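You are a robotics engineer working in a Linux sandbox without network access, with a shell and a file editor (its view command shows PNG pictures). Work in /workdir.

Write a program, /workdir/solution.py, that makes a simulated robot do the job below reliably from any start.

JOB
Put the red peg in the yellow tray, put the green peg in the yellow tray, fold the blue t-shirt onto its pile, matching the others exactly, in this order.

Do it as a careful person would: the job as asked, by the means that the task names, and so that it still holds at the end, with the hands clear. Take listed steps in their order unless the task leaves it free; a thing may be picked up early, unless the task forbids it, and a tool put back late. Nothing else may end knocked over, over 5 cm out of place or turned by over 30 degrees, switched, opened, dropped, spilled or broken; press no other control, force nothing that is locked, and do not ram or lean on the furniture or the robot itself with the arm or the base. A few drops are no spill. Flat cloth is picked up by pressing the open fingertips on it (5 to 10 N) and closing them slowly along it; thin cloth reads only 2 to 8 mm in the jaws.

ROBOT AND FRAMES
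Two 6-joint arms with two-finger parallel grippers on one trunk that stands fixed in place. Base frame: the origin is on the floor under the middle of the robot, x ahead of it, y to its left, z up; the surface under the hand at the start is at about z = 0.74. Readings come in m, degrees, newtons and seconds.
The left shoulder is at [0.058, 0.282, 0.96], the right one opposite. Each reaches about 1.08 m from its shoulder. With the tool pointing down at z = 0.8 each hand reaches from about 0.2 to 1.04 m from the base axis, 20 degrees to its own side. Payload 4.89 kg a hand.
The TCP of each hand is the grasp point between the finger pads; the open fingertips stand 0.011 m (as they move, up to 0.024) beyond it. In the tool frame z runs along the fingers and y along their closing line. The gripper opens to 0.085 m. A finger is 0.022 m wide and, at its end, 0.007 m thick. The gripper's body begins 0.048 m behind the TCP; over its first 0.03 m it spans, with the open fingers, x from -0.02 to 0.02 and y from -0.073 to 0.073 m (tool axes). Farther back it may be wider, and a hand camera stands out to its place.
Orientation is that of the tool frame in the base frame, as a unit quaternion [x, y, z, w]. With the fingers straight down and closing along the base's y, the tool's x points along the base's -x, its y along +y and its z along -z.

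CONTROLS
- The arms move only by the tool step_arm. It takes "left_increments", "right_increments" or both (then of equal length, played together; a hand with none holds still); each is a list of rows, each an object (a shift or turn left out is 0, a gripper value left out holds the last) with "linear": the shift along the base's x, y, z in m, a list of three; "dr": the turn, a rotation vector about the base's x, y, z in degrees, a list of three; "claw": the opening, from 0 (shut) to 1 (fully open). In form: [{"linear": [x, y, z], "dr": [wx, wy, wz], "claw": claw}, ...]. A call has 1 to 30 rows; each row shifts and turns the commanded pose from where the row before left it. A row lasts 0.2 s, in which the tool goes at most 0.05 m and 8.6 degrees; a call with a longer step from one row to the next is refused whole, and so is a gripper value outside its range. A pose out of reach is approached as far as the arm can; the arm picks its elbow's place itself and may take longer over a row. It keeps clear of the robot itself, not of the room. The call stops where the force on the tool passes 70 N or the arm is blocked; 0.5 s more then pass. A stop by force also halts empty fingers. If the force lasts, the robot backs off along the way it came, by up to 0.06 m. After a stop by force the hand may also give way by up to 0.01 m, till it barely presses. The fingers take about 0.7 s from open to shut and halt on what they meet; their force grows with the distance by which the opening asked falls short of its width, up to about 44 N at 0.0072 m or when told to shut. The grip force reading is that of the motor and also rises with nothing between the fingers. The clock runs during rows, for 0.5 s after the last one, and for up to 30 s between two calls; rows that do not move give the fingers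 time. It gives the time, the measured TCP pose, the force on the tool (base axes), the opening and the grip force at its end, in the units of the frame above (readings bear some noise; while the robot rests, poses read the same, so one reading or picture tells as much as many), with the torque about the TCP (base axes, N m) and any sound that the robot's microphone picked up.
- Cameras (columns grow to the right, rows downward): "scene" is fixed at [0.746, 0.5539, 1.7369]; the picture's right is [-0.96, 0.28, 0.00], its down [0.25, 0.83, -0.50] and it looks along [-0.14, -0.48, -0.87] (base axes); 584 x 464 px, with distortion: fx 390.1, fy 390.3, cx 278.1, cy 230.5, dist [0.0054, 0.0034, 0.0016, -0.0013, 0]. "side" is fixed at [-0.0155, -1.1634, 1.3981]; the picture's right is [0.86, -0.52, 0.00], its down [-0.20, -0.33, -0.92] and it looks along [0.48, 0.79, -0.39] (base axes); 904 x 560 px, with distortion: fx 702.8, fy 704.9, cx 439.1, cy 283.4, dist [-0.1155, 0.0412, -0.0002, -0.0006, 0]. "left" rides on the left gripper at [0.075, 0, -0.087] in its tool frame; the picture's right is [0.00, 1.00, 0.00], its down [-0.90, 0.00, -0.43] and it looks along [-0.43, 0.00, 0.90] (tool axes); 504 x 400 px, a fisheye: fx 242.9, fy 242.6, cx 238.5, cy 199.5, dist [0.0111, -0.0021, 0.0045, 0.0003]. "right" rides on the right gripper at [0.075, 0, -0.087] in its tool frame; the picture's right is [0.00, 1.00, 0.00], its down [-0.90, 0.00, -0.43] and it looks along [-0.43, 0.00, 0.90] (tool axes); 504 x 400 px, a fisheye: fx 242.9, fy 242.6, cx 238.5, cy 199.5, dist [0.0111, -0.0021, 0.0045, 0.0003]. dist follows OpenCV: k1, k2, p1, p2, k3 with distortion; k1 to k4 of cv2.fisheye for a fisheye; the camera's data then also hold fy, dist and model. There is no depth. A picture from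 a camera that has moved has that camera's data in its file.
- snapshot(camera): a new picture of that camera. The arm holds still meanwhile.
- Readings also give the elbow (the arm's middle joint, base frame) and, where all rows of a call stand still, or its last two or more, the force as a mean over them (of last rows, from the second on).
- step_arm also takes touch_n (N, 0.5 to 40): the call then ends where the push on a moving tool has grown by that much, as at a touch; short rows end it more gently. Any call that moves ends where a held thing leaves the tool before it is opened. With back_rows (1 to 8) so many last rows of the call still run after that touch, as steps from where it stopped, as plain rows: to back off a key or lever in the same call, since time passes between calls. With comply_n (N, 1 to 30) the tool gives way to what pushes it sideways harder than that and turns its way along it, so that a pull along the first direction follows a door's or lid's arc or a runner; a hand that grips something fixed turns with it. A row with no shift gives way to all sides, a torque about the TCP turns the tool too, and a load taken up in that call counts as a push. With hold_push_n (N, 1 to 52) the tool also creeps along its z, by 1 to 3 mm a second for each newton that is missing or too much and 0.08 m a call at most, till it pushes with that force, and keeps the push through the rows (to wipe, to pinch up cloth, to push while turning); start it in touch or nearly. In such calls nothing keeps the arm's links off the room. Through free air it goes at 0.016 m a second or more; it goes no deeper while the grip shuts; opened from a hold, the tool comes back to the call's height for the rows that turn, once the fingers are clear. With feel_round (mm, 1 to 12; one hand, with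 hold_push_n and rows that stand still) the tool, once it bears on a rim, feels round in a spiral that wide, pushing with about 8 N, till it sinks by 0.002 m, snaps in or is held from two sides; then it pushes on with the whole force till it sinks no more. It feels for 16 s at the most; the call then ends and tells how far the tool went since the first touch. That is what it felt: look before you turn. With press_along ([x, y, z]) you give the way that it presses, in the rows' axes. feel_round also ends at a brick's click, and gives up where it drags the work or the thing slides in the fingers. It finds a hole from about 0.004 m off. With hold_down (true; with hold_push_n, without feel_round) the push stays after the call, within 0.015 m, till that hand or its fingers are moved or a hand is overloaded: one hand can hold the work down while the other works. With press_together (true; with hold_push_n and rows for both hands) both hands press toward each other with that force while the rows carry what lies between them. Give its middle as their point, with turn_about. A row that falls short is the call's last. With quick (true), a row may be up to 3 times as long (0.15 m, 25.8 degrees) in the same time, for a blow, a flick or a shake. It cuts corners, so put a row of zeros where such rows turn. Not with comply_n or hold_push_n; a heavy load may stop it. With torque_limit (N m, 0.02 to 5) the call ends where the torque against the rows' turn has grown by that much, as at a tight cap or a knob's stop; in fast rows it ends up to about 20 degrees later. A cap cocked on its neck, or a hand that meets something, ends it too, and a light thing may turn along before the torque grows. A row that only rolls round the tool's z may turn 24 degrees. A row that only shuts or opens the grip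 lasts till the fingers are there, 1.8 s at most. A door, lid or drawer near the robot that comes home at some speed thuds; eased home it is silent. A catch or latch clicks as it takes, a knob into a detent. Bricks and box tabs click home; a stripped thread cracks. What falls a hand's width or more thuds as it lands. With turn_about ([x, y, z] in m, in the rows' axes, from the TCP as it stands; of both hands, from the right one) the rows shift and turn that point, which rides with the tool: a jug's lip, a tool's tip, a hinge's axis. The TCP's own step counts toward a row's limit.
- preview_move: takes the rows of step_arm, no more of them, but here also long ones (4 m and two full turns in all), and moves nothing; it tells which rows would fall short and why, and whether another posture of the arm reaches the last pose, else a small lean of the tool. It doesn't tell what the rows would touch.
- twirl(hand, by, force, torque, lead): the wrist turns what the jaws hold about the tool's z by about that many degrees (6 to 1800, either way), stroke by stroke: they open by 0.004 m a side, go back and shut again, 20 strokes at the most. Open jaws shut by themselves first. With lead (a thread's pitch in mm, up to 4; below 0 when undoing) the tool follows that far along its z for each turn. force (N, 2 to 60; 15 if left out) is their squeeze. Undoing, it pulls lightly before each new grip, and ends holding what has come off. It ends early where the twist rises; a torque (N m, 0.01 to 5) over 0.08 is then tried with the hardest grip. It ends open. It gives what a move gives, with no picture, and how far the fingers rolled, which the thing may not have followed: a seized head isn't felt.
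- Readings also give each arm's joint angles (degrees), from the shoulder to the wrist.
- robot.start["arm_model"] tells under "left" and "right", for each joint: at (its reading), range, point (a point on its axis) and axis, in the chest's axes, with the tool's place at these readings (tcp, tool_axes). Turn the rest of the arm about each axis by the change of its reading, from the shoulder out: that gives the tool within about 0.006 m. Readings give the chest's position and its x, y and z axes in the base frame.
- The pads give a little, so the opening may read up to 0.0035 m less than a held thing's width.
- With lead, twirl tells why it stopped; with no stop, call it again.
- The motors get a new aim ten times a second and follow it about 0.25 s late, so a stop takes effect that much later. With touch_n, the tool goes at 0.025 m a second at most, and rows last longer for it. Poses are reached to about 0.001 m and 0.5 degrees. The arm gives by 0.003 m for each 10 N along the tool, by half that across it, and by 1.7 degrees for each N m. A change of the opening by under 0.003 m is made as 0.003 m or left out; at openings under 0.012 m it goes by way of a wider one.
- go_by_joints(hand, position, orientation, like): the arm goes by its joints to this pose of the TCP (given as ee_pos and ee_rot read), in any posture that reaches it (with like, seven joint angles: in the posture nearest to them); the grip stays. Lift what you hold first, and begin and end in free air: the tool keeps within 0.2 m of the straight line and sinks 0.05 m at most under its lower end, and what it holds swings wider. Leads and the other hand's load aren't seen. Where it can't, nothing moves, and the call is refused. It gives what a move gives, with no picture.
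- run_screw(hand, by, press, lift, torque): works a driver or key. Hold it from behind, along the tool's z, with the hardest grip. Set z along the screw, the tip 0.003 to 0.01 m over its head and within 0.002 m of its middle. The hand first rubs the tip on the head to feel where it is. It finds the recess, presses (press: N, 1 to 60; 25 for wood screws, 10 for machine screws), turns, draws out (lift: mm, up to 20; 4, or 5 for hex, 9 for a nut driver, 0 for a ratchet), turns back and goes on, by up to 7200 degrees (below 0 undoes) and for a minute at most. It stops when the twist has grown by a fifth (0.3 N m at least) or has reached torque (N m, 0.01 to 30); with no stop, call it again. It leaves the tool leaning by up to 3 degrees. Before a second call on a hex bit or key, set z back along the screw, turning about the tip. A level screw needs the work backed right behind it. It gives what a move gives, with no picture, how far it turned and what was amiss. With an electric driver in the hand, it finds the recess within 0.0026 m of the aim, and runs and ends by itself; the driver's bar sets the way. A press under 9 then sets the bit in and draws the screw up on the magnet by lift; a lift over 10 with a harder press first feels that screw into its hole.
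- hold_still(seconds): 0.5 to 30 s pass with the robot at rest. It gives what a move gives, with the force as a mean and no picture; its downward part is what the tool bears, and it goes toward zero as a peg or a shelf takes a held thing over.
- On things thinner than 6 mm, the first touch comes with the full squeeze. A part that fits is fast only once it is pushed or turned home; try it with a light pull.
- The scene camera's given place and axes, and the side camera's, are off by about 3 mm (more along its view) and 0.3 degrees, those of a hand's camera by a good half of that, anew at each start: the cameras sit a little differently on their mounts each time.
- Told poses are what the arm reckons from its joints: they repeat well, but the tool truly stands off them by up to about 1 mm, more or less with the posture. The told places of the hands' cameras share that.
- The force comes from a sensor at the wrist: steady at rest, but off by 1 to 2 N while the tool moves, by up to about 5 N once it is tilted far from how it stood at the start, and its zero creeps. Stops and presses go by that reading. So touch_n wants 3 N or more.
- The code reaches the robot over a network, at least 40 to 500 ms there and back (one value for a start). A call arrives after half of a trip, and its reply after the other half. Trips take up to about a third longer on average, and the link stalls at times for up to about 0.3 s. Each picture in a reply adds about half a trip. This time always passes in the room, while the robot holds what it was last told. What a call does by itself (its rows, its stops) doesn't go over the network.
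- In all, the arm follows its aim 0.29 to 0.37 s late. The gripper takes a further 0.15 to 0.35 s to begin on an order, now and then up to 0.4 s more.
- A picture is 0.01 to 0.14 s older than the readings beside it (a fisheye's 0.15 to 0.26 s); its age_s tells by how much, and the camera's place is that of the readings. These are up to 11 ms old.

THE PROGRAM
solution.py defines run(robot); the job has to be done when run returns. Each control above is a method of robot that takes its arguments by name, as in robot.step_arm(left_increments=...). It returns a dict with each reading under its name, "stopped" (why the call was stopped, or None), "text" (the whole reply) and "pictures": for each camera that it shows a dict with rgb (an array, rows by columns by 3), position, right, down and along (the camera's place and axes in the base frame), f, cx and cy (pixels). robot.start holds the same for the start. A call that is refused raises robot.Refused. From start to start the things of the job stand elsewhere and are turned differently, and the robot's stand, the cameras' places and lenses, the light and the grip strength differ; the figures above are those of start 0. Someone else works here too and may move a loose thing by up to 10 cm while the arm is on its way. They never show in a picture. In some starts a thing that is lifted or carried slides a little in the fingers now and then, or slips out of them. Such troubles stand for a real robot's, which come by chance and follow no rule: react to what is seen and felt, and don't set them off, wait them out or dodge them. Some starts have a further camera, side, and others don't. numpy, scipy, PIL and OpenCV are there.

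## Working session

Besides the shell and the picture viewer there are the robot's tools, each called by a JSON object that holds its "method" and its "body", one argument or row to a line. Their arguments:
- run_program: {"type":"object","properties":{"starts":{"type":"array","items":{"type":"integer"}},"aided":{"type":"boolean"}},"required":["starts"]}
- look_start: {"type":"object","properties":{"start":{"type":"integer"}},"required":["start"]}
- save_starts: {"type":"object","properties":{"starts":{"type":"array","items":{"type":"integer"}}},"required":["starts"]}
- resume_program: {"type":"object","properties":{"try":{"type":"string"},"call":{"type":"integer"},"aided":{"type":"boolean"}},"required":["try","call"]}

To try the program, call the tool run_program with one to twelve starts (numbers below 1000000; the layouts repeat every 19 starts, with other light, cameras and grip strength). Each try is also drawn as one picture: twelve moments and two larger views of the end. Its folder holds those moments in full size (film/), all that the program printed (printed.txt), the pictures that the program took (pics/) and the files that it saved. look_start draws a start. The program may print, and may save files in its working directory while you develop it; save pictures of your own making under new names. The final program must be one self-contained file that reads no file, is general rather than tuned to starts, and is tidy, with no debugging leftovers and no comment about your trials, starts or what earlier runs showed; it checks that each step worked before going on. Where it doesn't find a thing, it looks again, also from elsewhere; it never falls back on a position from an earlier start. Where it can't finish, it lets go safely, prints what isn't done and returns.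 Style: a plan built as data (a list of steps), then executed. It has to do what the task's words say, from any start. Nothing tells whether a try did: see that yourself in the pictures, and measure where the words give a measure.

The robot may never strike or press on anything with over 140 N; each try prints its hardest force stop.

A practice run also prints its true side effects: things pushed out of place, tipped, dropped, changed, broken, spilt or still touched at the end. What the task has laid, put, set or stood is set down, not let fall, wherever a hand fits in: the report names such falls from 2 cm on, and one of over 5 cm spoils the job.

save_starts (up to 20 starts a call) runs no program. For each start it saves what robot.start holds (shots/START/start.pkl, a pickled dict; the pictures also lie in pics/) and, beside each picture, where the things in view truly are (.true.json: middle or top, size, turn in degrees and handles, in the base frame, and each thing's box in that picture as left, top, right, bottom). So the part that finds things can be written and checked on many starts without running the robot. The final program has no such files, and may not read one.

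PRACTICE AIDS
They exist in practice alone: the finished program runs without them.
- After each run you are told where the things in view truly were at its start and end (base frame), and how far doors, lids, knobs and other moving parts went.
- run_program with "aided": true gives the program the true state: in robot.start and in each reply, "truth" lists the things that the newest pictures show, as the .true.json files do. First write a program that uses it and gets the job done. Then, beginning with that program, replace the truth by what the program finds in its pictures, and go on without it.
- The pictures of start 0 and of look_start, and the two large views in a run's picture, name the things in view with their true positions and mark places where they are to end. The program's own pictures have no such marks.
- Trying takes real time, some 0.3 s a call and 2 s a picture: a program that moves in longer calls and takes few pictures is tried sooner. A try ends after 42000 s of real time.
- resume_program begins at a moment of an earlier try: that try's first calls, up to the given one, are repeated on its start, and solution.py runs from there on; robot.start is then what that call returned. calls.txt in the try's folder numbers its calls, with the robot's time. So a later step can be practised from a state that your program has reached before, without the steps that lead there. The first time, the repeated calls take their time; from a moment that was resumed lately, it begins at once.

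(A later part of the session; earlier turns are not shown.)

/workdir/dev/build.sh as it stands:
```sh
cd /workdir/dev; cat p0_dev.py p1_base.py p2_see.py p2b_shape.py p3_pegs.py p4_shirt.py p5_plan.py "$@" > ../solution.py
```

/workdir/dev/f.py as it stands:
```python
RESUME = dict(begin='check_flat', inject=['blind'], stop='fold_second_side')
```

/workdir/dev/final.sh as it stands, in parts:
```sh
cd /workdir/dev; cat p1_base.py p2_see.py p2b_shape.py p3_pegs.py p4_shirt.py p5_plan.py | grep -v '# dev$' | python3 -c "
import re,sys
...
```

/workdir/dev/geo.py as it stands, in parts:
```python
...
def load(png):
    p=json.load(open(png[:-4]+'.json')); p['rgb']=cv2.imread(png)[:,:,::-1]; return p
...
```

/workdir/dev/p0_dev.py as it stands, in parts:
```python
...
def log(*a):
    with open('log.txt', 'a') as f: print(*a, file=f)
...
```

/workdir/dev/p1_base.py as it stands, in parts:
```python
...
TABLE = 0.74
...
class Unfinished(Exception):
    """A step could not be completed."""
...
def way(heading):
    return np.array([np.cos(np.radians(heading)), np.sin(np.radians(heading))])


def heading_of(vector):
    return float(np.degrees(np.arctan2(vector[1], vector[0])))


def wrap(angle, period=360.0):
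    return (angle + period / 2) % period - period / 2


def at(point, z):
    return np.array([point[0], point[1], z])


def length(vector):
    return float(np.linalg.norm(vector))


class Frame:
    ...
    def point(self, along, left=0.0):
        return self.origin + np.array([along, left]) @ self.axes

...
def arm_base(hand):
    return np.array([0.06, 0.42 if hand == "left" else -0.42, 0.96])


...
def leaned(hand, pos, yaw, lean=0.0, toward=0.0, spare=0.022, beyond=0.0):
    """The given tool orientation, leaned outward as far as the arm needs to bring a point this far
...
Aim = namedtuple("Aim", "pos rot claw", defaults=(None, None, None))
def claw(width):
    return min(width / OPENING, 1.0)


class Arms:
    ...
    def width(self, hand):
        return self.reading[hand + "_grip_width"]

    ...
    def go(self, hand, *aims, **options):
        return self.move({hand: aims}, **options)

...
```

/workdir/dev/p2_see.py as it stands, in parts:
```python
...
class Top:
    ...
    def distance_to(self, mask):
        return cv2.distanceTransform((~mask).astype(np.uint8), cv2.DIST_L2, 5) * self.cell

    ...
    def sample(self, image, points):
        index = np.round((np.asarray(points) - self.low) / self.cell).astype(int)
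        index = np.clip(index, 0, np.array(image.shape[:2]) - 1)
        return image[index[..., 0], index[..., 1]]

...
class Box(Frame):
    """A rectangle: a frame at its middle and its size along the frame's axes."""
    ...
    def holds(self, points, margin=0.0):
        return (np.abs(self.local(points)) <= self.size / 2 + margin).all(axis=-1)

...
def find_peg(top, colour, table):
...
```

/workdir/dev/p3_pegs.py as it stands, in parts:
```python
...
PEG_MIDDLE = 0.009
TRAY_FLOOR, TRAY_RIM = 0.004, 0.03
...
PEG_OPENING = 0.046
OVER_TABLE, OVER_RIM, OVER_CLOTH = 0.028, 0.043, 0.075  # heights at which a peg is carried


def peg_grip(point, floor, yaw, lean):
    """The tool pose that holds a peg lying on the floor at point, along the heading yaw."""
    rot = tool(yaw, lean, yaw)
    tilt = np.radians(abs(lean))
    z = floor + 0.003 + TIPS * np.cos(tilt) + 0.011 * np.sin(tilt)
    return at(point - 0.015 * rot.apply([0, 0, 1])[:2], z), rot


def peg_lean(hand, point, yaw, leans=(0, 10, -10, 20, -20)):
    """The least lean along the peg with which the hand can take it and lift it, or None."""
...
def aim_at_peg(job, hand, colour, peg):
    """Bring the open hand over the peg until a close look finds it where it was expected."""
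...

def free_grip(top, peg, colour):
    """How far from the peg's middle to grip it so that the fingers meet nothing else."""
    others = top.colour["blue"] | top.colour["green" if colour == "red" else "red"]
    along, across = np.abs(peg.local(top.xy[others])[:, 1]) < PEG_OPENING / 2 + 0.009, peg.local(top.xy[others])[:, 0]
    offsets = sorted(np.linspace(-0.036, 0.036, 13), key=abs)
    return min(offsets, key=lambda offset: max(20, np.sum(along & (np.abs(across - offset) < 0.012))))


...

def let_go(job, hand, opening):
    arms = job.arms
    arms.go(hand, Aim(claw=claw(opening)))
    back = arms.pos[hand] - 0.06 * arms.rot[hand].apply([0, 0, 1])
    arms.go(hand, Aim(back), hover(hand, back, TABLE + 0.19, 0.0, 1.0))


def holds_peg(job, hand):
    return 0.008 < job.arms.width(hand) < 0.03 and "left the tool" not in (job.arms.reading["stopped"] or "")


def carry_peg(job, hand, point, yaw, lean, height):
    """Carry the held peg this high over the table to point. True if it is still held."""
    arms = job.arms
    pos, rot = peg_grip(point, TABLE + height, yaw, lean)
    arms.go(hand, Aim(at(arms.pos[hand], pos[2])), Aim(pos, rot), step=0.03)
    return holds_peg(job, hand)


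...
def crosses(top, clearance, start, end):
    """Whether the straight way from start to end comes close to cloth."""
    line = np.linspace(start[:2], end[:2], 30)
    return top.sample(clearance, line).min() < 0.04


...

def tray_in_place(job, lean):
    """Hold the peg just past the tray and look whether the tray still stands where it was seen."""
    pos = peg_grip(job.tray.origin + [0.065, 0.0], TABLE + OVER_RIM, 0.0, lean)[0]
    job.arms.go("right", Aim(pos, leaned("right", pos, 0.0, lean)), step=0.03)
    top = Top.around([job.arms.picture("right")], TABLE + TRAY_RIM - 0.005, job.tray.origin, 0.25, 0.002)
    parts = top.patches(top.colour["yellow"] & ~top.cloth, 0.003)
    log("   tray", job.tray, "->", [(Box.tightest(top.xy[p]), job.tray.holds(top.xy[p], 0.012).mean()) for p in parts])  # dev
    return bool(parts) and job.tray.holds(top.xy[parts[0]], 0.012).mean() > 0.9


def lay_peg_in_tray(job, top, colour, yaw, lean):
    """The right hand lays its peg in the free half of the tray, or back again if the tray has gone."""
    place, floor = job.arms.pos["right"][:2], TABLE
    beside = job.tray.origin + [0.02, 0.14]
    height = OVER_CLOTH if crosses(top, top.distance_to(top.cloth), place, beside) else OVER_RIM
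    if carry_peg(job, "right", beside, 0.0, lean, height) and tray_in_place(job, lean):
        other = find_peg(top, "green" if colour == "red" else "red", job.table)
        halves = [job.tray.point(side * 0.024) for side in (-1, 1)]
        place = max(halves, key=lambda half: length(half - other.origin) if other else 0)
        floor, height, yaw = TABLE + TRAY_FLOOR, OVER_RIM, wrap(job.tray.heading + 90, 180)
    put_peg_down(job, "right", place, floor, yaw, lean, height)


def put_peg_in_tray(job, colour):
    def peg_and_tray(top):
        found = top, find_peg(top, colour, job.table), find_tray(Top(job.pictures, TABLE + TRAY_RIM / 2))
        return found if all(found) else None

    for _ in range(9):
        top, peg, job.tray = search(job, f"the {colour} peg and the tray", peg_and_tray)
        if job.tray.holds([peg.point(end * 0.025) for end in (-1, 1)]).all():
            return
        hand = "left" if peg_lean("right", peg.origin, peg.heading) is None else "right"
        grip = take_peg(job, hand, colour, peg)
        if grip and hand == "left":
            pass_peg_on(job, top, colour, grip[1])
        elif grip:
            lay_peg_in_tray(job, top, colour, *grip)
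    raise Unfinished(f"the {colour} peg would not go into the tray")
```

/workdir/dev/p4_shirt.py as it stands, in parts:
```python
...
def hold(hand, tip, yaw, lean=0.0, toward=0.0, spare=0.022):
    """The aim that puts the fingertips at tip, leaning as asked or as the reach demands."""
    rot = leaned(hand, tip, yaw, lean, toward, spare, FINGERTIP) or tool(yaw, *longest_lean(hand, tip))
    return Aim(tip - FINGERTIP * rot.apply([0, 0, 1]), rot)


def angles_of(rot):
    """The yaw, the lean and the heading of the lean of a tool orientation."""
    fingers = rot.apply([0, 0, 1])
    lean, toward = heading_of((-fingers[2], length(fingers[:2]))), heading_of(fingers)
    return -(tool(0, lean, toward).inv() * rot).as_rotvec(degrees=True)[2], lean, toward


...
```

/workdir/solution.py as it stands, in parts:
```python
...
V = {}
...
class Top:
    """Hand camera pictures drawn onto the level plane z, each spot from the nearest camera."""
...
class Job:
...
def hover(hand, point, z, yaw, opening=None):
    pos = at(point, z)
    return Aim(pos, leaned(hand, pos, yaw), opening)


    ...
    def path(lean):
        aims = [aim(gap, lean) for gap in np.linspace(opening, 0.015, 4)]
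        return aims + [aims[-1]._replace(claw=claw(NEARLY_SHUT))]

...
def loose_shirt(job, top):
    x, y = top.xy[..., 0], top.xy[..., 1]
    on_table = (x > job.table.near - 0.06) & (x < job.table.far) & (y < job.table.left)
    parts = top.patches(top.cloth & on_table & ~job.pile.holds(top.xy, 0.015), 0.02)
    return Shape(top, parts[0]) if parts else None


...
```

```bash
cd /workdir/dev; cp p3_pegs.py p3_pegs_034.txt; python3 - <<'E'
s=open('p3_pegs.py').read()
a=s.index('def free_grip(');b=s.index('def let_go(')
s=s[:a]+'''def under_fingers(peg, offset, points):
    """Those of the points that the fingers would meet in a grip this far from the peg's middle."""
    return points[Box(peg.point(offset), peg.heading, (0.024, PEG_OPENING + 0.018)).holds(points)]


def free_grip(peg, obstacles, cloth):
    """How far from the peg's middle the fingers meet no obstacle and the least cloth, or None."""
    offsets = [offset for offset in sorted(np.linspace(-0.036, 0.036, 13), key=abs)
               if len(under_fingers(peg, offset, obstacles)) < 20]
    return min(offsets, key=lambda offset: max(len(under_fingers(peg, offset, cloth)), 20), default=None)


def draw_peg(job, hand, peg, heading, by):
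    """Press the shut fingertips on a peg that cannot be gripped where it lies, and draw it along a heading."""
    arms = job.arms
    aim = hold(hand, at(peg.origin + 0.003 * way(heading), TABLE + PEG_MIDDLE), wrap(heading + 90, 180))
    arms.go(hand, Aim(aim.pos + [0, 0, 0.05], aim.rot, 0.0))
    arms.go(hand, Aim(aim.pos), touch_n=4)
    end = arms.pos[hand] + at(by * way(heading), 0)
    arms.go(hand, Aim(end), Aim(end + [0, 0, 0.1]), step=0.025)


def close_on_peg(job, hand, pos, rot, on_cloth):
    """Shut the fingers on the peg. On cloth they first feel for it and back off, so as not to pinch it up."""
    arms = job.arms
    arms.go(hand, Aim(pos + [0, 0, 0.045], rot, claw(PEG_OPENING)))
    arms.go(hand, Aim(pos - [0, 0, 0.008 * on_cloth]), touch_n=5)
    if on_cloth:
        arms.go(hand, Aim(arms.pos[hand] + [0, 0, 0.008]))
    arms.go(hand, Aim(claw=0.0))
    return holds_peg(job, hand)


def take_peg(job, hand, colour, peg):
    """Grip the peg and give the heading and lean of the grip, or move it to where it can be gripped."""
    peg, top = aim_at_peg(job, hand, colour, peg)
    if peg is None:
        return None
    walls = job.tray.holds(top.xy, 0.004) & ~job.tray.holds(top.xy, -0.012)
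    obstacles, cloth = top.xy[walls | top.colour[OTHER[colour]]], top.xy[top.colour["blue"]]
    lean, offset = peg_lean(hand, peg.origin, peg.heading), free_grip(peg, obstacles, cloth)
    log("   lean", lean, "offset", offset, "cloth", len(under_fingers(peg, offset or 0, cloth)))  # dev
    if lean is None:
        draw_peg(job, hand, peg, heading_of(arm_base(hand)[:2] - peg.origin), 0.14)
    elif offset is None:
        draw_peg(job, hand, peg, heading_of(peg.origin - under_fingers(peg, 0.0, obstacles).mean(axis=0)), 0.04)
    else:
        on_cloth = len(under_fingers(peg, offset, cloth)) > 300
        if close_on_peg(job, hand, *peg_grip(peg.point(offset), TABLE, peg.heading, lean), on_cloth):
            if abs(offset) < 0.015:
                return peg.heading, lean
            draw = np.sign(offset) * (0.03 if job.tray.holds(peg.point(offset)) else 0.08) * way(peg.heading)
            job.arms.go(hand, Aim(job.arms.pos[hand] + at(draw, 0.001)), step=0.02)
        let_go(job, hand, PEG_OPENING)
    return None


'''+s[b:]
a=s.index('def carry_peg(');b=s.index('def tray_in_place(')
s=s[:a]+'''def crosses(top, to_cloth, start, end):
    """Whether the straight way from start to end comes close to cloth, other than in leaving it."""
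    line = np.linspace(start, end, 30)
    return (top.sample(to_cloth, line) <= np.minimum(0.7 * np.linalg.norm(line - start, axis=1), 0.04)).any()


def way_to(job, top, hand, end, yaw, lean, height):
    """Aims that take a peg to end this high over the bare table or, where there is no such way, over the cloth."""
    start, to_cloth = job.arms.pos[hand][:2], top.distance_to(top.cloth)
    corners = [np.array([x, y]) for x in np.arange(min(start[0], end[0]), job.table.far - 0.12, 0.02)
               for y in np.linspace(start[1], end[1], 9)[:-1]]
    for corner in sorted(corners, key=lambda corner: max(length(corner - start), length(end - corner))):
        if not crosses(top, to_cloth, start, corner) and not crosses(top, to_cloth, end, corner):
            pos = peg_grip(corner, TABLE + height, yaw, lean)[0]
            rot = leaned(hand, pos, yaw, lean, yaw)
            if rot and angles_of(rot)[1] < 35:
                return [Aim(pos, rot), Aim(*peg_grip(end, TABLE + height, yaw, lean))]
    return [Aim(*peg_grip(end, TABLE + OVER_CLOTH, yaw, lean))]


def carry_peg(job, hand, aims):
    """Lift the held peg and take it through the aims. True if it is still held."""
    log("   way", [(aim.pos.round(3).tolist(), round(angles_of(aim.rot)[1])) for aim in aims])  # dev
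    job.arms.go(hand, Aim(at(job.arms.pos[hand], aims[0].pos[2])), *aims, step=0.03)
    return holds_peg(job, hand)


def put_peg_down(job, hand, aims, floor):
    """Carry the peg through the aims and set it down on the floor there, unless it slips out on the way."""
    arms = job.arms
    if holds_peg(job, hand) and carry_peg(job, hand, aims):
        yaw, lean, _ = angles_of(aims[-1].rot)
        lowest = peg_grip(aims[-1].pos[:2], floor - 0.002, yaw, lean)[0][2]
        arms.go(hand, Aim(at(aims[-1].pos, lowest)), touch_n=4)
    let_go(job, hand, arms.width(hand) + 0.012)


def hand_over_spot(job, top, colour, lean):
    """A bare spot that both hands reach, with the heading in which the peg is to lie there."""
    to_cloth = top.distance_to(top.cloth)
    room = top.distance_to(top.cloth | top.colour["yellow"] | top.colour[OTHER[colour]])
    spots = []
    for x in np.arange(job.table.near + 0.06, job.table.far - 0.12, 0.025):
        for y in np.arange(-0.2, job.table.left - 0.22, 0.025):
            spot = np.array([x, y])
            if top.sample(room, spot) < 0.07:
                continue
            yaw = heading_of(at(spot, 0) - arm_base("right"))
            next_lean = peg_lean("right", spot, yaw)
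            if next_lean is not None and peg_lean("left", spot, yaw, [lean]) is not None:
                detours = sum(crosses(top, to_cloth, end, spot) for end in (job.arms.pos["left"][:2], job.tray.origin))
                spots.append((detours + 0.01 * abs(next_lean) + length(spot - job.tray.origin), x, y, yaw))
    if not spots:
        raise Unfinished("there is no bare spot to pass the peg on")
    _, x, y, yaw = min(spots)
    return np.array([x, y]), yaw


def pass_peg_on(job, top, colour, lean):
    """The left hand lays its peg where the right hand reaches it."""
    spot, yaw = hand_over_spot(job, top, colour, lean)
    log("   spot", spot, yaw)  # dev
    put_peg_down(job, "left", way_to(job, top, "left", spot, yaw, lean, OVER_TABLE), TABLE)


'''+s[b:]
a=s.index('def lay_peg_in_tray(');b=s.index('def put_peg_in_tray(')
s=s[:a]+'''def lay_peg_in_tray(job, top, colour, yaw, lean):
    """The right hand lays its peg in the free half of the tray, or back again if the tray has gone."""
    home, tray = job.arms.pos["right"][:2], job.tray
    aims = way_to(job, top, "right", tray.origin + [0.02, 0.14], 0.0, lean, OVER_RIM)
    if carry_peg(job, "right", aims) and tray_in_place(job, lean):
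        other = find_peg(top, OTHER[colour], job.table)
        halves = [tray.point(side * 0.024) for side in (-1, 1)]
        place = max(halves, key=lambda half: length(half - other.origin) if other else 0)
        over = Aim(*peg_grip(place, TABLE + OVER_RIM, wrap(tray.heading + 90, 180), lean))
        put_peg_down(job, "right", [over], TABLE + TRAY_FLOOR)
    else:
        put_peg_down(job, "right", way_to(job, top, "right", home, yaw, lean, OVER_RIM), TABLE)


'''+s[b:]
s=s.replace('''OVER_TABLE, OVER_RIM, OVER_CLOTH = 0.028, 0.043, 0.075  # heights at which a peg is carried
''','''OVER_TABLE, OVER_RIM, OVER_CLOTH = 0.028, 0.043, 0.075  # heights at which a peg is carried
OTHER = {"red": "green", "green": "red"}
MOST_PEG_MOVES = 12
''').replace('for _ in range(9):','for _ in range(MOST_PEG_MOVES):')
open('p3_pegs.py','w').write(s)
E
cat dry.py | head -150
```

```text
"""dry run: a fake robot that only integrates the rows and checks reach"""
import sys, pickle, json, numpy as np, importlib.util, os
from scipy.spatial.transform import Rotation as Rot
src=open('/workdir/solution.py').read(); os.chdir('/workdir/tmp'); G={'DRY':True}; exec(src,G); K={'np':np}; exec(open('/workdir/dev/kin.py').read(),K); G.update(joints=K['joints'],clearance=K['clearance']); sys.path.insert(0,'/workdir/dev'); from geo import load; import glob
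NOISE=float(os.environ.get('NOISE',0))
class Fake:
    class Refused(Exception): pass
    def __init__(s,k):
        s.start=pickle.load(open(f'/workdir/shots/{k}/start.pkl','rb')); tr={}
        for c in ('scene','side','left','right'):
            for t in json.load(open(f'/workdir/shots/{k}/pics/000_{c}.true.json'))['things']: tr[(t['name'],t.get('centre',[0])[-1])]=t
        s.start['truth']=list(tr.values()); s.s=dict(s.start); s.n=0; s.k=k; s.YL=[t for t in s.start['truth'] if t['name']=='peg tray'][0]['top'][1]+1.19
    def step_arm(s,**kw):
        r=dict(s.s); k=3 if kw.get('quick') else 1; H=('left','right')
        p={h:np.array(r[h+'_ee_pos']) for h in H}; q={h:Rot.from_quat(r[h+'_ee_rot']) for h in H}
        n=max(len(kw.get(h+'_increments',[])) for h in H); J={h:[] for h in H}; U={h:0 for h in H}; C=[]
        for i in range(n):
            for h in H:
                row=kw[h+'_increments'][i] if h+'_increments' in kw else {}
                l=np.array(row.get('linear',[0,0,0])); d=np.array(row.get('dr',[0,0,0]))
                assert np.linalg.norm(l)<=0.05*k+1e-9 and np.linalg.norm(d)<=8.6*k+1e-9,(l,d)
                p[h]=p[h]+l; q[h]=Rot.from_rotvec(np.radians(d))*q[h]; j,u=G['joints'](h,p[h],q[h]); U[h]=max(U[h],u); J[h].append(j)
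            C.append(G['clearance']((p['left'],q['left']),(p['right'],q['right'])))
        msg=''
        for h in H:
            r[h+'_ee_pos']=p[h].tolist(); r[h+'_ee_rot']=q[h].as_quat().tolist()
            j=np.array(J[h]); j[:,5]=np.unwrap(j[:,5],period=360); lo=np.array([-170,-95,2,-66,15,-172]); hi=np.array([170,112,162,273,165,172])
            if U[h]>0.996 or (j<lo).any() or (j>hi).any(): msg+=f' {h} use {U[h]:.2f} {j.min(0).round()} {j.max(0).round()}'
        c=min(C,key=lambda c:c[0]); y=max(c[2] for c in C)
        if c[0]<float(os.environ.get('CL',.04)): msg+=f' clear {c[0]:.3f} {int(c[1][0]),int(c[1][1])}'
        if y>s.YL-0.02: msg+=f' wall {y-s.YL:.3f}'
        r['text']=''; r['stopped']=None; r.update(left_grip_width=.004,right_grip_width=.004,left_finger_force=30,right_finger_force=30); r['t']+=0.2*n+0.7; s.n+=1
        if msg: print('  call',s.n,G['DEV'].get('stage'),sys._getframe(2).f_code.co_name,sys._getframe(3).f_lineno,msg)
        s.s=r; return r
    def snapshot(s,camera):
        s.s['t']+=0.15; s.n+=1; f=sorted(glob.glob(f'/workdir/runs/003_start{s.k}/pics/00[23]_{camera}.png'))
        return dict(s.s,pictures={camera:load(f[0])}) if f else dict(s.s,pictures=s.start['pictures'])
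    def hold_still(s,seconds): s.s['t']+=seconds; s.n+=1; return s.s
import cv2
def thing(job,name): return [t for t in job.arms.robot.start['truth'] if t['name']==name]
ST={}
def DRY_SURVEY(job):
    G['overview'](job,(0,0)); T=thing(job,'peg tray')[0]['top']; job.table=G['Table'](T[0]-.48,T[0]+.27,T[1]+1.19,T[1]-.41)
    job.pile=G['Box']((T[0]-.272,([t['centre'][1] for t in thing(job,'folded blue t-shirt')]+[{15:-.505,18:-.47}.get(job.arms.robot.k)])[0]-.005),float(os.environ.get('PH',2)),(.35,.275)); job.pile_home=job.pile.origin; ST.clear(); ST['s']='heap'
def follow(name,after):
    f=G[name]
    def g(job): f(job); ST['s']=after(ST['s'])
    g.__name__=name; G[name]=g
    for i,st in enumerate(G['PLAN']):
        if st.action is f: G['PLAN'][i]=st._replace(action=g)
follow('open_heap',lambda s:'flat'); follow('turn_over',lambda s:'down' if s=='flat' else 'flat')
follow('fold_first_side',lambda s:'one'); follow('fold_second_side',lambda s:'strip'); follow('fold_in_half',lambda s:'bundle')
def DRY_PRINT(): return None if ST['s']=='down' else ST.get('mark',np.zeros(2))
def DRY_TOP(job,poly=None):
    top=G['Top']([],.74); st=ST['s']; X0=job.table.near; Fr=G['Frame']; U=G['UPPER_OUTLINE']
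    def shirt(fr,left,right,hem=.654):
        half=np.vstack([U,[(-.24,.225),(-.654,.235)]]); P=np.vstack([half*[1,-1],half[::-1]]); 
        Q=[]
        for a,b in zip(P,np.roll(P,-1,0)): Q+=list(np.linspace(a,b,20))
        Q=np.array(Q); Q[:,1]=Q[:,1].clip(-right,left); Q[:,0]=Q[:,0].clip(-hem,1); return fr.origin+Q@fr.axes
    Y=G['neck_y'](job)-.015; x3=max(X0+.025,.41)+.145; H=90+NOISE
    if poly is None:
        if st=='heap':
            sh=thing(job,'blue t-shirt')[0]; N=np.array(sh['neck'][:2]); poly=shirt(Fr(N,G['heading_of'](np.array(sh['own_corners'][3][:2])-N)-109.7),1,.19,.33)
        elif st in ('flat','down'): poly=shirt(Fr((max(X0,.37)+.2,Y),H),.215,1)
        elif st=='one': poly=shirt(Fr((x3,Y),H),.14,1)
        elif st=='strip': poly=shirt(Fr((x3,Y),H),.135,.135)
        else:
            f=job.hem; poly=[f.point(-.06,-.14),f.point(-.06,.14),f.point(.29,.14),f.point(.29,-.14)]; ST['mark']=f.point(.29-.346+.216)
    m=np.zeros(top.seen.shape,np.uint8); cv2.fillPoly(m,[np.round((np.array(poly)-top.low)/top.cell).astype('i4')[:,::-1]],1); top.cloth=m>0; return top
G['DRY_PRINT']=DRY_PRINT; G['see_pile']=lambda job:job.pile
if os.environ.get('INJ'): G['V0']['inject']=None; G['VARIANTS'].update({k:dict(inject=os.environ['INJ'].split(';')) for k in range(19)})
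G.update(DRY_SURVEY=DRY_SURVEY,DRY_TOP=DRY_TOP)
for k in sys.argv[1:]:
    f=Fake(int(k)); print('start',k); G['run'](f); print('  t',round(f.s['t'],1))
```

```bash
cd /workdir/dev; cat > e22.py <<'E'


real_carry_peg = carry_peg
def BEGIN(job):
    V.clear(); V['stop'] = 'spread_shirt'
    V['rng'] = np.random.default_rng(int(job.arms.robot.start['pictures']['scene']['rgb'].sum()) % 100003)
    V['drops'] = list(DROPS[V['rng'].integers(len(DROPS))]); log('V', V['drops'])
    return 0
def carry_peg(job, hand, aims):
    if hand == 'right' and V['drops'] and abs(aims[-1].pos[1] - job.tray.origin[1] - 0.14) < 0.02:
        kind = V['drops'].pop(0); u = V['rng'].uniform
        if kind == 'cloth':
            top = Top(job.pictures, TABLE + 0.005); sh = loose_shirt(job, top)
            pts = sh.points[(sh.points[:, 0] > sh.points[:, 0].mean()) & (sh.points[:, 1] < 0.15)]; p = pts[V['rng'].integers(len(pts))]
            if real_carry_peg(job, hand, [hover(hand, p, TABLE + 0.1, 20.0)]):
                job.arms.go(hand, Aim(claw=0.5)); log('   DROPPED', kind, p.round(3))
            return False
        if kind and real_carry_peg(job, hand, aims):
            d = dict(out=(u(-.02, .04), u(.072, .095)), rim=(u(0, .04), u(.055, .07)), far=(u(.03, .075), u(-.01, .05)))[kind]
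            job.arms.go(hand, hover(hand, job.tray.origin + d, TABLE + 0.07, u(-12, 12)), Aim(claw=0.5), step=0.03); log('   DROPPED', kind, np.round(d, 3))
        if kind: return False
    return real_carry_peg(job, hand, aims)
E
echo "DROPS = [('out', None, 'rim', 'far'), ('rim', None, 'out', 'far'), ('out', 'far', 'rim'), ('rim', 'out', 'cloth')]" > f.py; sh build.sh e22.py f.py; python3 -m pyflakes ../solution.py 2>/dev/null | head
cat > /tmp/pw.py <<'E'
import sys,glob,numpy as np,cv2,types
sys.path.insert(0,'/workdir/dev')
import os; os.chdir('/workdir/tmp')
G={}; exec(open('/workdir/solution.py').read(),G)
from geo import load
ims=[]
for d in sorted(glob.glob('/workdir/runs/03[014]_start*')):
    pics=[load(sorted(glob.glob(d+f'/pics/*_{c}.png'))[k]) for c,k in (('left',1),('right',1))]
    top=G['Top'](pics,.745); job=types.SimpleNamespace(); job.table=G['find_table'](top); job.tray=G['find_tray'](G['Top'](pics,.755))
    im=top.rgb.copy()
    def px(p): return tuple(int(v) for v in ((np.asarray(p[:2])-top.low)/top.cell)[::-1])
    for c in ('red','green'):
        peg=G['find_peg'](top,c,job.table)
        if peg is None: continue
        lean=G['peg_lean']('right',peg.origin,peg.heading); start=peg.origin; path=[start]
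        job.arms=types.SimpleNamespace(pos={'left':np.append(start,.77),'right':np.append(start,.77)})
        if lean is None:
            lean=G['peg_lean']('left',peg.origin,peg.heading)
            if lean is None: print(d,'unreach'); continue
            spot,yaw=G['hand_over_spot'](job,top,c,lean); a=G['way_to'](job,top,'left',spot,yaw,lean,.028); path+=[x.pos for x in a]
            if len(a)==1: print(d[-12:],c,'left high')
            job.arms.pos['right']=np.append(spot,.77); lean=G['peg_lean']('right',spot,yaw)
        a=G['way_to'](job,top,'right',job.tray.origin+[.02,.14],0.,lean,.043); path+=[x.pos for x in a]
        if len(a)==1: print(d[-12:],c,'right high')
        for p,q in zip(path,path[1:]): cv2.line(im,px(p),px(q),(255,0,0) if c=='red' else (0,255,0),2); cv2.circle(im,px(q),4,(255,255,255),-1)
    ims.append(cv2.resize(im[30:430,130:690][::-1,::-1],None,fx=.75,fy=.75))
while len(ims)%4: ims.append(ims[0]*0)
cv2.imwrite('/tmp/a.png',np.vstack([np.hstack(ims[i:i+4]) for i in range(0,len(ims),4)])[...,::-1])
E
time python3 -W ignore /tmp/pw.py
```

```text
Traceback (most recent call last):
  File "/tmp/pw.py", line 20, in <module>
    spot,yaw=G['hand_over_spot'](job,top,c,lean); a=G['way_to'](job,top,'left',spot,yaw,lean,.028); path+=[x.pos for x in a]
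             ~~~~~~~~~~~~~~~~~~~^^^^^^^^^^^^^^^^
  File "<string>", line 662, in hand_over_spot
AttributeError: 'NoneType' object has no attribute 'origin'

real	0m2.253s
user	0m2.175s
sys	0m0.226s
```

```bash
cd /workdir; ls runs/030_start0/pics | head -12; ls runs/034_start43/pics | head; ls runs/031_start2/pics | head -8
```

```text
000_left.json
000_left.png
000_right.json
000_right.png
000_scene.json
000_scene.png
000_side.json
000_side.png
002_left.json
002_left.png
003_right.json
003_right.png
000_left.json
000_left.png
000_right.json
000_right.png
000_scene.json
000_scene.png
000_side.json
000_side.png
002_left.json
002_left.png
000_left.json
000_left.png
000_right.json
000_right.png
000_scene.json
000_scene.png
000_side.json
000_side.png
```

```bash
cd /workdir; sed -i "s/(('left',1),('right',1))\]/(('left',1),('right',1))]; print(d[-12:], end=' ')/; s/^    im=top.rgb.copy()/    if job.tray is None: print('NO TRAY'); continue\n    im=top.rgb.copy()/" /tmp/pw.py; python3 -W ignore /tmp/pw.py
```

```text
s/030_start0 /030_start12 /030_start13 /030_start17 /030_start18 s/030_start5 /031_start14 NO TRAY
/031_start16 s/031_start2 s/031_start2 red right high
s/031_start4 s/031_start6 s/031_start6 green right high
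s/031_start8 /034_start42 /034_start43 /034_start44 /034_start44 green right high
/034_start52 NO TRAY
/034_start54 /034_start56 
```

View /tmp/a.png

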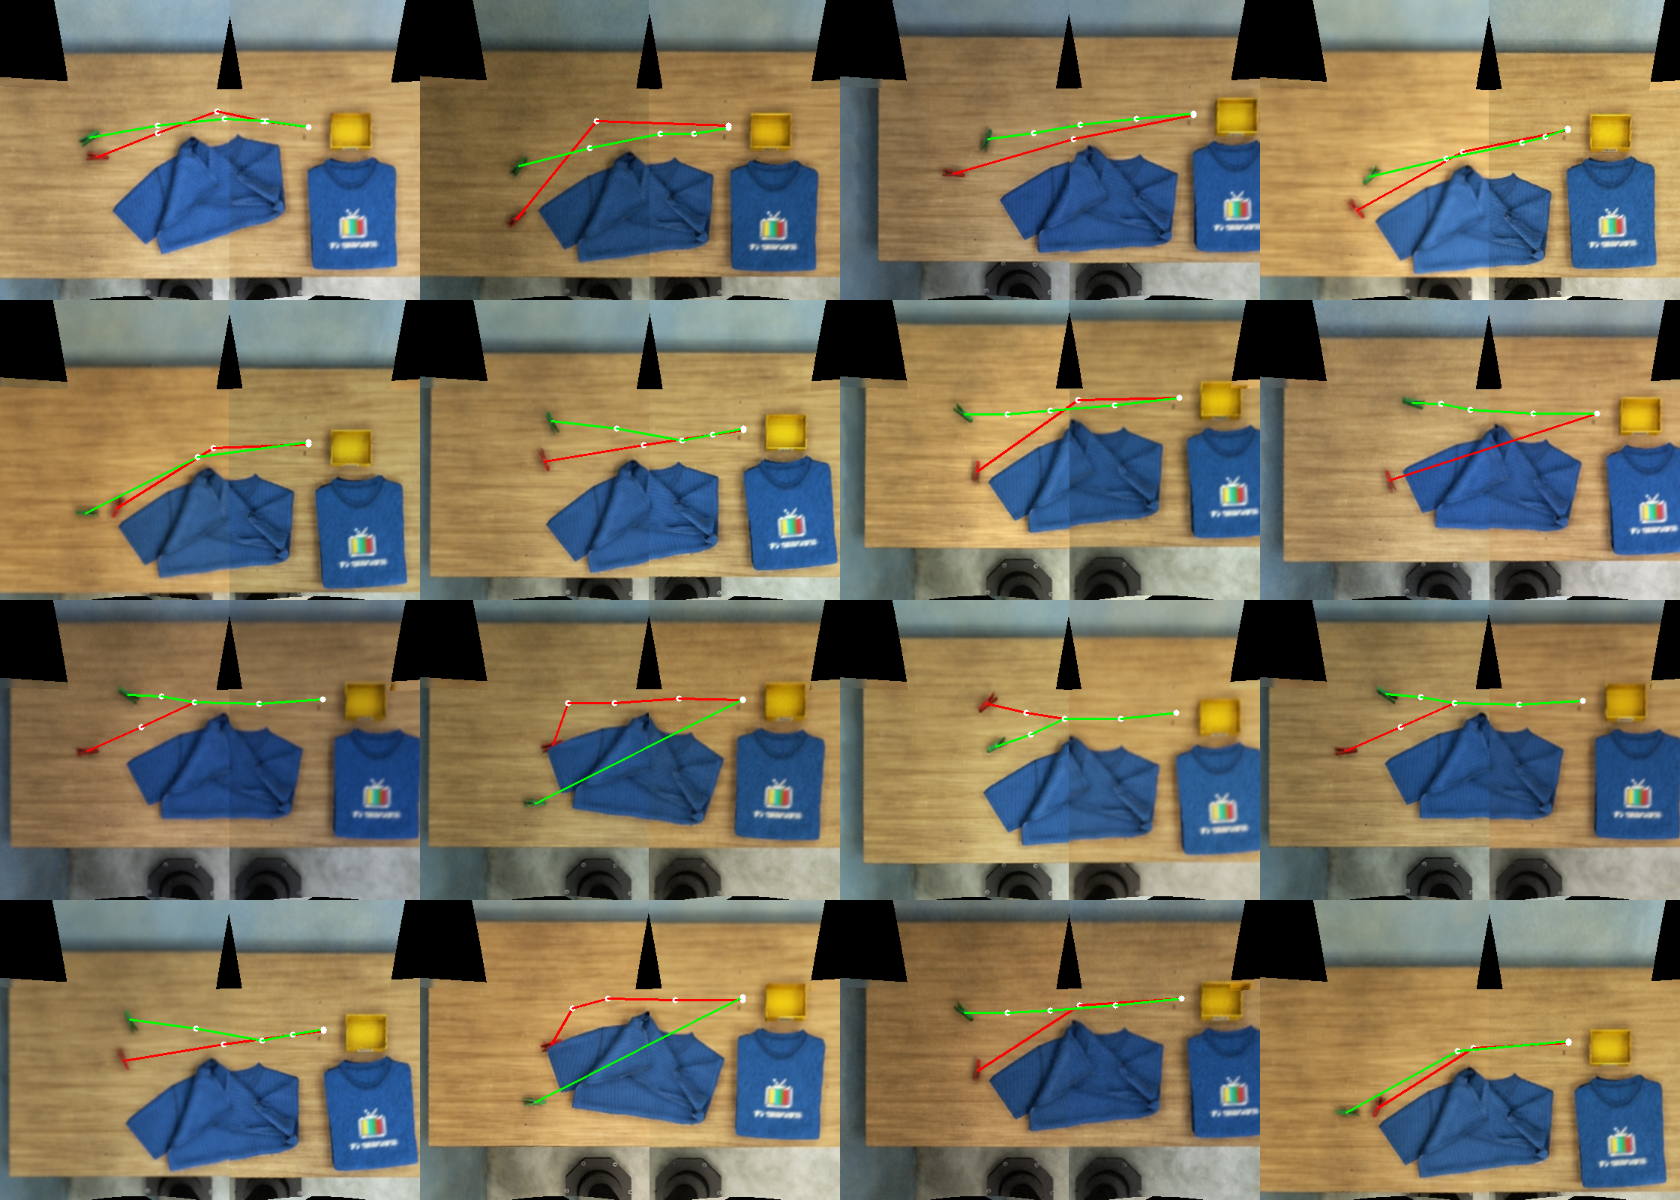

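{"method": "run_program", "body": {
  "starts": [1007,1009,1011,1012,1013,1016,1017,1019,1021,1023,1024,1025],
  "aided": true
}}

```text
start 1007: the program ran to its end; ended at 268 s after 164 calls; force stops 0; side effects: none; picture: runs/035_start1007/film.png
truly, at the start (base frame, m): red peg middle [0.707, 0.401, 0.748], turned 88.0 degrees; peg tray top [0.78, -0.44, 0.744], turned -90.0 degrees; green peg middle [0.77, 0.426, 0.748], turned 123.0 degrees; blue t-shirt middle [0.582, 0.017, 0.749], its own corners (two of the hem, then the upper outer ends) [[0.611, -0.001, 0.767], [0.553, 0.109, 0.75], [0.649, -0.08, 0.771], [0.55, 0.338, 0.741]], the middle of its top edge [0.744, 0.006, 0.742], 43% lying open; yellow tray middle [0.78, -0.44, 0.755], turned -90.0 degrees; folded blue t-shirt middle [0.514, -0.444, 0.769], turned -88.0 degrees; folded blue t-shirt middle [0.532, -0.449, 0.749], turned -91.0 degrees
truly, at the end (base frame, m): red peg middle [0.779, -0.466, 0.752], turned 0.0 degrees; peg tray top [0.78, -0.441, 0.744], turned -90.0 degrees; green peg middle [0.78, -0.417, 0.752], turned -180.0 degrees; blue t-shirt middle [0.582, 0.017, 0.749], its own corners (two of the hem, then the upper outer ends) [[0.611, -0.001, 0.767], [0.553, 0.109, 0.75], [0.649, -0.08, 0.771], [0.55, 0.338, 0.741]], the middle of its top edge [0.744, 0.006, 0.742], 43% lying open

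start 1009: the program ran to its end; ended at 121 s after 70 calls; force stops 0; side effects: none; picture: runs/035_start1009/film.png
truly, at the start (base frame, m): red peg middle [0.622, 0.29, 0.748], turned -162.0 degrees; peg tray top [0.83, -0.54, 0.744], turned -90.0 degrees; green peg middle [0.883, 0.214, 0.748], turned -105.0 degrees; blue t-shirt middle [0.601, -0.088, 0.749], its own corners (two of the hem, then the upper outer ends) [[0.623, -0.114, 0.767], [0.602, 0.009, 0.75], [0.634, -0.201, 0.771], [0.672, 0.227, 0.741]], the middle of its top edge [0.751, -0.149, 0.742], 43% lying open; folded blue t-shirt middle [0.56, -0.574, 0.769], turned -86.0 degrees
truly, at the end (base frame, m): red peg middle [0.829, -0.563, 0.752], turned 180.0 degrees; peg tray top [0.83, -0.54, 0.744], turned -90.0 degrees; green peg middle [0.826, -0.473, 0.777], turned -169.0 degrees; blue t-shirt middle [0.601, -0.088, 0.749], its own corners (two of the hem, then the upper outer ends) [[0.623, -0.114, 0.767], [0.602, 0.009, 0.75], [0.634, -0.201, 0.771], [0.672, 0.227, 0.741]], the middle of its top edge [0.751, -0.149, 0.742], 43% lying open

start 1011: the program ran to its end; ended at 119 s after 72 calls; force stops 0; side effects: none; picture: runs/035_start1011/film.png
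truly, at the start (base frame, m): red peg middle [0.721, 0.437, 0.748], turned 94.0 degrees; peg tray top [0.88, -0.49, 0.744], turned -90.0 degrees; green peg middle [0.907, 0.302, 0.748], turned -121.0 degrees; blue t-shirt middle [0.64, -0.028, 0.749], its own corners (two of the hem, then the upper outer ends) [[0.663, -0.054, 0.767], [0.637, 0.068, 0.75], [0.677, -0.141, 0.771], [0.698, 0.289, 0.741]], the middle of its top edge [0.793, -0.084, 0.742], 44% lying open; folded blue t-shirt middle [0.611, -0.525, 0.769], turned -91.0 degrees; folded blue t-shirt middle [0.628, -0.534, 0.749], turned -94.0 degrees
truly, at the end (base frame, m): red peg middle [0.873, -0.516, 0.752], turned -180.0 degrees; peg tray top [0.879, -0.492, 0.744], turned -91.0 degrees; green peg middle [0.889, -0.467, 0.752], turned -173.0 degrees; blue t-shirt middle [0.64, -0.028, 0.749], its own corners (two of the hem, then the upper outer ends) [[0.663, -0.054, 0.767], [0.637, 0.068, 0.75], [0.677, -0.141, 0.771], [0.698, 0.289, 0.741]], the middle of its top edge [0.793, -0.084, 0.742], 44% lying open

start 1012: the program ran to its end; ended at 132 s after 80 calls; force stops 0; side effects: green peg was let fall 4 cm into its place; picture: runs/035_start1012/film.png
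truly, at the start (base frame, m): red peg middle [0.693, 0.313, 0.748], turned 23.0 degrees; peg tray top [0.78, -0.49, 0.744], turned -90.0 degrees; green peg middle [0.818, 0.288, 0.748], turned -155.0 degrees; blue t-shirt middle [0.5, -0.032, 0.749], its own corners (two of the hem, then the upper outer ends) [[0.528, -0.053, 0.767], [0.48, 0.062, 0.75], [0.558, -0.136, 0.771], [0.5, 0.29, 0.741]], the middle of its top edge [0.661, -0.059, 0.742], 44% lying open; yellow tray middle [0.78, -0.49, 0.755], turned -90.0 degrees; folded blue t-shirt middle [0.517, -0.503, 0.769], turned -85.0 degrees; folded blue t-shirt middle [0.534, -0.504, 0.749], turned -87.0 degrees
truly, at the end (base frame, m): red peg middle [0.765, -0.519, 0.752], turned -8.0 degrees; peg tray top [0.779, -0.49, 0.744], turned -90.0 degrees; green peg middle [0.773, -0.449, 0.752], turned -173.0 degrees; blue t-shirt middle [0.5, -0.032, 0.749], its own corners (two of the hem, then the upper outer ends) [[0.528, -0.053, 0.767], [0.48, 0.062, 0.75], [0.558, -0.136, 0.771], [0.5, 0.29, 0.741]], the middle of its top edge [0.661, -0.059, 0.742], 44% lying open

start 1013: the program ran to its end; ended at 289 s after 142 calls; force stops 0; side effects: red peg was let fall 4 cm into its place; picture: runs/035_start1013/film.png
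truly, at the start (base frame, m): red peg middle [0.74, 0.283, 0.748], turned 111.0 degrees; peg tray top [0.88, -0.49, 0.744], turned -90.0 degrees; green peg middle [0.548, 0.339, 0.748], turned 91.0 degrees; blue t-shirt middle [0.641, -0.023, 0.749], its own corners (two of the hem, then the upper outer ends) [[0.661, -0.052, 0.767], [0.652, 0.073, 0.75], [0.662, -0.139, 0.771], [0.735, 0.278, 0.761]], the middle of its top edge [0.786, -0.1, 0.742], 44% lying open; folded blue t-shirt middle [0.612, -0.467, 0.769], turned -92.0 degrees; folded blue t-shirt middle [0.628, -0.479, 0.749], turned -95.0 degrees
truly, at the end (base frame, m): red peg middle [0.869, -0.453, 0.752], turned -178.0 degrees; peg tray top [0.88, -0.491, 0.744], turned -90.0 degrees; green peg middle [0.881, -0.518, 0.752], turned -180.0 degrees; blue t-shirt middle [0.645, 0.096, 0.749], its own corners (two of the hem, then the upper outer ends) [[0.659, 0.07, 0.762], [0.636, 0.192, 0.75], [0.685, -0.015, 0.771], [0.691, 0.41, 0.753]], the middle of its top edge [0.799, 0.048, 0.742], 43% lying open

start 1016: the program ran to its end; ended at 175 s after 109 calls; force stops 0; side effects: none; picture: runs/035_start1016/film.png
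truly, at the start (base frame, m): red peg middle [0.679, 0.383, 0.748], turned 59.0 degrees; peg tray top [0.83, -0.49, 0.744], turned -90.0 degrees; green peg middle [0.528, 0.368, 0.748], turned 20.0 degrees; blue t-shirt middle [0.555, -0.041, 0.749], its own corners (two of the hem, then the upper outer ends) [[0.582, -0.063, 0.767], [0.537, 0.054, 0.75], [0.61, -0.146, 0.771], [0.562, 0.282, 0.741]], the middle of its top edge [0.715, -0.071, 0.742], 44% lying open; folded blue t-shirt middle [0.56, -0.519, 0.769], turned -87.0 degrees; folded blue t-shirt middle [0.577, -0.522, 0.749], turned -89.0 degrees
truly, at the end (base frame, m): red peg middle [0.855, -0.446, 0.766], turned -16.0 degrees; peg tray top [0.83, -0.49, 0.744], turned -90.0 degrees; green peg middle [0.528, 0.368, 0.748], turned 20.0 degrees; blue t-shirt middle [0.555, -0.041, 0.749], its own corners (two of the hem, then the upper outer ends) [[0.582, -0.063, 0.767], [0.537, 0.054, 0.75], [0.61, -0.146, 0.771], [0.562, 0.282, 0.741]], the middle of its top edge [0.715, -0.071, 0.742], 44% lying open; yellow tray middle [0.83, -0.49, 0.755], turned -90.0 degrees; folded blue t-shirt middle [0.56, -0.519, 0.769], turned -87.0 degrees; folded blue t-shirt middle [0.577, -0.522, 0.749], turned -89.0 degrees
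Could not put the red peg in the tray: the red peg would not go into the tray.
Not done: put the red peg in the tray; put the green peg in the tray; spread the shirt; check that it lies flat; fold the first side; check the first fold; fold the second side; check the second fold; fold the shirt in half; check the half fold; slide the shirt within reach; slide the pile within reach; lay the shirt on the pile; slide the pile back; pat the shoulders flat; check the result.

start 1017: the program ran to its end; ended at 157 s after 78 calls; force stops 0; side effects: none; picture: runs/035_start1017/film.png
truly, at the start (base frame, m): red peg middle [0.671, 0.507, 0.748], turned 14.0 degrees; peg tray top [0.83, -0.44, 0.744], turned -90.0 degrees; green peg middle [0.694, 0.271, 0.748], turned -95.0 degrees; blue t-shirt middle [0.551, -0.007, 0.749], its own corners (two of the hem, then the upper outer ends) [[0.577, -0.03, 0.767], [0.537, 0.088, 0.75], [0.601, -0.115, 0.771], [0.573, 0.315, 0.741]], the middle of its top edge [0.709, -0.045, 0.742], 44% lying open; folded blue t-shirt middle [0.57, -0.424, 0.769], turned -88.0 degrees; folded blue t-shirt middle [0.588, -0.43, 0.749], turned -91.0 degrees
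truly, at the end (base frame, m): red peg middle [0.845, -0.415, 0.764], turned -15.0 degrees; peg tray top [0.83, -0.441, 0.744], turned -90.0 degrees; green peg middle [0.84, -0.394, 0.752], turned 174.0 degrees; blue t-shirt middle [0.551, -0.007, 0.749], its own corners (two of the hem, then the upper outer ends) [[0.577, -0.03, 0.767], [0.537, 0.088, 0.75], [0.601, -0.115, 0.771], [0.573, 0.315, 0.741]], the middle of its top edge [0.709, -0.045, 0.742], 44% lying open

start 1019: the program ran to its end; ended at 182 s after 115 calls; force stops 0; side effects: none; picture: runs/035_start1019/film.png
truly, at the start (base frame, m): red peg middle [0.496, 0.402, 0.748], turned 129.0 degrees; peg tray top [0.78, -0.44, 0.744], turned -90.0 degrees; green peg middle [0.67, 0.395, 0.748], turned 140.0 degrees; blue t-shirt middle [0.521, -0.007, 0.749], its own corners (two of the hem, then the upper outer ends) [[0.547, -0.03, 0.767], [0.507, 0.088, 0.75], [0.571, -0.114, 0.771], [0.543, 0.315, 0.741]], the middle of its top edge [0.679, -0.045, 0.742], 44% lying open; folded blue t-shirt middle [0.508, -0.448, 0.769], turned -90.0 degrees; folded blue t-shirt middle [0.525, -0.456, 0.749], turned -93.0 degrees
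truly, at the end (base frame, m): red peg middle [0.79, -0.42, 0.752], turned 179.0 degrees; peg tray top [0.782, -0.439, 0.744], turned -87.0 degrees; green peg middle [0.78, -0.467, 0.752], turned -177.0 degrees; blue t-shirt middle [0.521, -0.007, 0.749], its own corners (two of the hem, then the upper outer ends) [[0.547, -0.03, 0.767], [0.507, 0.088, 0.75], [0.571, -0.114, 0.771], [0.543, 0.315, 0.741]], the middle of its top edge [0.679, -0.045, 0.742], 44% lying open

start 1021: the program ran to its end; ended at 242 s after 159 calls; force stops 0; side effects: red peg was let fall 4 cm into its place; picture: runs/035_start1021/film.png
truly, at the start (base frame, m): red peg middle [0.818, 0.352, 0.748], turned -67.0 degrees; peg tray top [0.93, -0.59, 0.744], turned -90.0 degrees; green peg middle [0.791, 0.211, 0.748], turned 152.0 degrees; blue t-shirt middle [0.671, -0.157, 0.749], its own corners (two of the hem, then the upper outer ends) [[0.697, -0.18, 0.767], [0.657, -0.062, 0.75], [0.721, -0.264, 0.771], [0.693, 0.165, 0.741]], the middle of its top edge [0.829, -0.195, 0.742], 44% lying open; folded blue t-shirt middle [0.664, -0.576, 0.769], turned -88.0 degrees
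truly, at the end (base frame, m): red peg middle [0.941, -0.498, 0.748], turned 11.0 degrees; peg tray top [0.931, -0.595, 0.744], turned -91.0 degrees; green peg middle [0.791, 0.211, 0.748], turned 152.0 degrees; blue t-shirt middle [0.671, -0.157, 0.749], its own corners (two of the hem, then the upper outer ends) [[0.697, -0.18, 0.767], [0.657, -0.062, 0.75], [0.721, -0.264, 0.771], [0.693, 0.165, 0.741]], the middle of its top edge [0.829, -0.195, 0.742], 44% lying open; yellow tray middle [0.931, -0.595, 0.755], turned -91.0 degrees; folded blue t-shirt middle [0.664, -0.576, 0.769], turned -88.0 degrees; folded blue t-shirt middle [0.682, -0.582, 0.749], turned -91.0 degrees
Could not put the red peg in the tray: the red peg would not go into the tray.
Not done: put the red peg in the tray; put the green peg in the tray; spread the shirt; check that it lies flat; fold the first side; check the first fold; fold the second side; check the second fold; fold the shirt in half; check the half fold; slide the shirt within reach; slide the pile within reach; lay the shirt on the pile; slide the pile back; pat the shoulders flat; check the result.

start 1023: the program ran to its end; ended at 81 s after 48 calls; force stops 0; side effects: none; picture: runs/035_start1023/film.png
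truly, at the start (base frame, m): red peg middle [0.656, 0.27, 0.748], turned 175.0 degrees; peg tray top [0.88, -0.54, 0.744], turned -90.0 degrees; green peg middle [0.849, 0.316, 0.748], turned 49.0 degrees; blue t-shirt middle [0.621, -0.107, 0.749], its own corners (two of the hem, then the upper outer ends) [[0.647, -0.13, 0.767], [0.607, -0.012, 0.75], [0.671, -0.214, 0.771], [0.643, 0.215, 0.741]], the middle of its top edge [0.779, -0.145, 0.742], 44% lying open; folded blue t-shirt middle [0.616, -0.575, 0.769], turned -87.0 degrees; folded blue t-shirt middle [0.632, -0.578, 0.749], turned -89.0 degrees
truly, at the end (base frame, m): red peg middle [0.887, -0.495, 0.752], turned -170.0 degrees; peg tray top [0.88, -0.54, 0.744], turned -90.0 degrees; green peg middle [0.875, -0.569, 0.752], turned 0.0 degrees; blue t-shirt middle [0.621, -0.107, 0.749], its own corners (two of the hem, then the upper outer ends) [[0.647, -0.13, 0.767], [0.607, -0.012, 0.75], [0.671, -0.214, 0.771], [0.643, 0.215, 0.741]], the middle of its top edge [0.779, -0.145, 0.742], 44% lying open

start 1024: the program ran to its end; ended at 185 s after 111 calls; force stops 0; side effects: none; picture: runs/035_start1024/film.png
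truly, at the start (base frame, m): red peg middle [0.526, 0.402, 0.748], turned 40.0 degrees; peg tray top [0.78, -0.44, 0.744], turned -90.0 degrees; green peg middle [0.637, 0.355, 0.748], turned -42.0 degrees; blue t-shirt middle [0.476, 0.002, 0.749], its own corners (two of the hem, then the upper outer ends) [[0.501, -0.022, 0.767], [0.465, 0.098, 0.75], [0.522, -0.106, 0.771], [0.507, 0.323, 0.741]], the middle of its top edge [0.633, -0.04, 0.742], 44% lying open; folded blue t-shirt middle [0.52, -0.443, 0.769], turned -88.0 degrees; folded blue t-shirt middle [0.537, -0.448, 0.749], turned -90.0 degrees
truly, at the end (base frame, m): red peg middle [0.777, -0.462, 0.752], turned 0.0 degrees; peg tray top [0.78, -0.44, 0.744], turned -90.0 degrees; green peg middle [0.779, -0.415, 0.752], turned 0.0 degrees; blue t-shirt middle [0.476, 0.002, 0.749], its own corners (two of the hem, then the upper outer ends) [[0.501, -0.022, 0.767], [0.465, 0.098, 0.75], [0.522, -0.106, 0.771], [0.507, 0.323, 0.741]], the middle of its top edge [0.633, -0.04, 0.742], 44% lying open

start 1025: the program ran to its end; ended at 71 s after 36 calls; force stops 0; side effects: none; picture: runs/035_start1025/film.png
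truly, at the start (base frame, m): red peg middle [0.535, 0.333, 0.748], turned -24.0 degrees; peg tray top [0.73, -0.44, 0.744], turned -90.0 degrees; green peg middle [0.518, 0.434, 0.748], turned -91.0 degrees; blue t-shirt middle [0.471, -0.007, 0.749], its own corners (two of the hem, then the upper outer ends) [[0.497, -0.03, 0.767], [0.457, 0.088, 0.75], [0.521, -0.114, 0.771], [0.493, 0.315, 0.741]], the middle of its top edge [0.629, -0.045, 0.742], 44% lying open; folded blue t-shirt middle [0.458, -0.471, 0.769], turned -86.0 degrees; folded blue t-shirt middle [0.474, -0.474, 0.749], turned -89.0 degrees; yellow tray middle [0.73, -0.44, 0.755], turned -90.0 degrees
truly, at the end (base frame, m): red peg middle [0.743, -0.421, 0.752], turned -18.0 degrees; peg tray top [0.73, -0.44, 0.744], turned -90.0 degrees; green peg middle [0.729, -0.467, 0.752], turned -2.0 degrees; blue t-shirt middle [0.471, -0.007, 0.749], its own corners (two of the hem, then the upper outer ends) [[0.497, -0.03, 0.767], [0.457, 0.088, 0.75], [0.521, -0.114, 0.771], [0.493, 0.315, 0.741]], the middle of its top edge [0.629, -0.045, 0.742], 44% lying open
```

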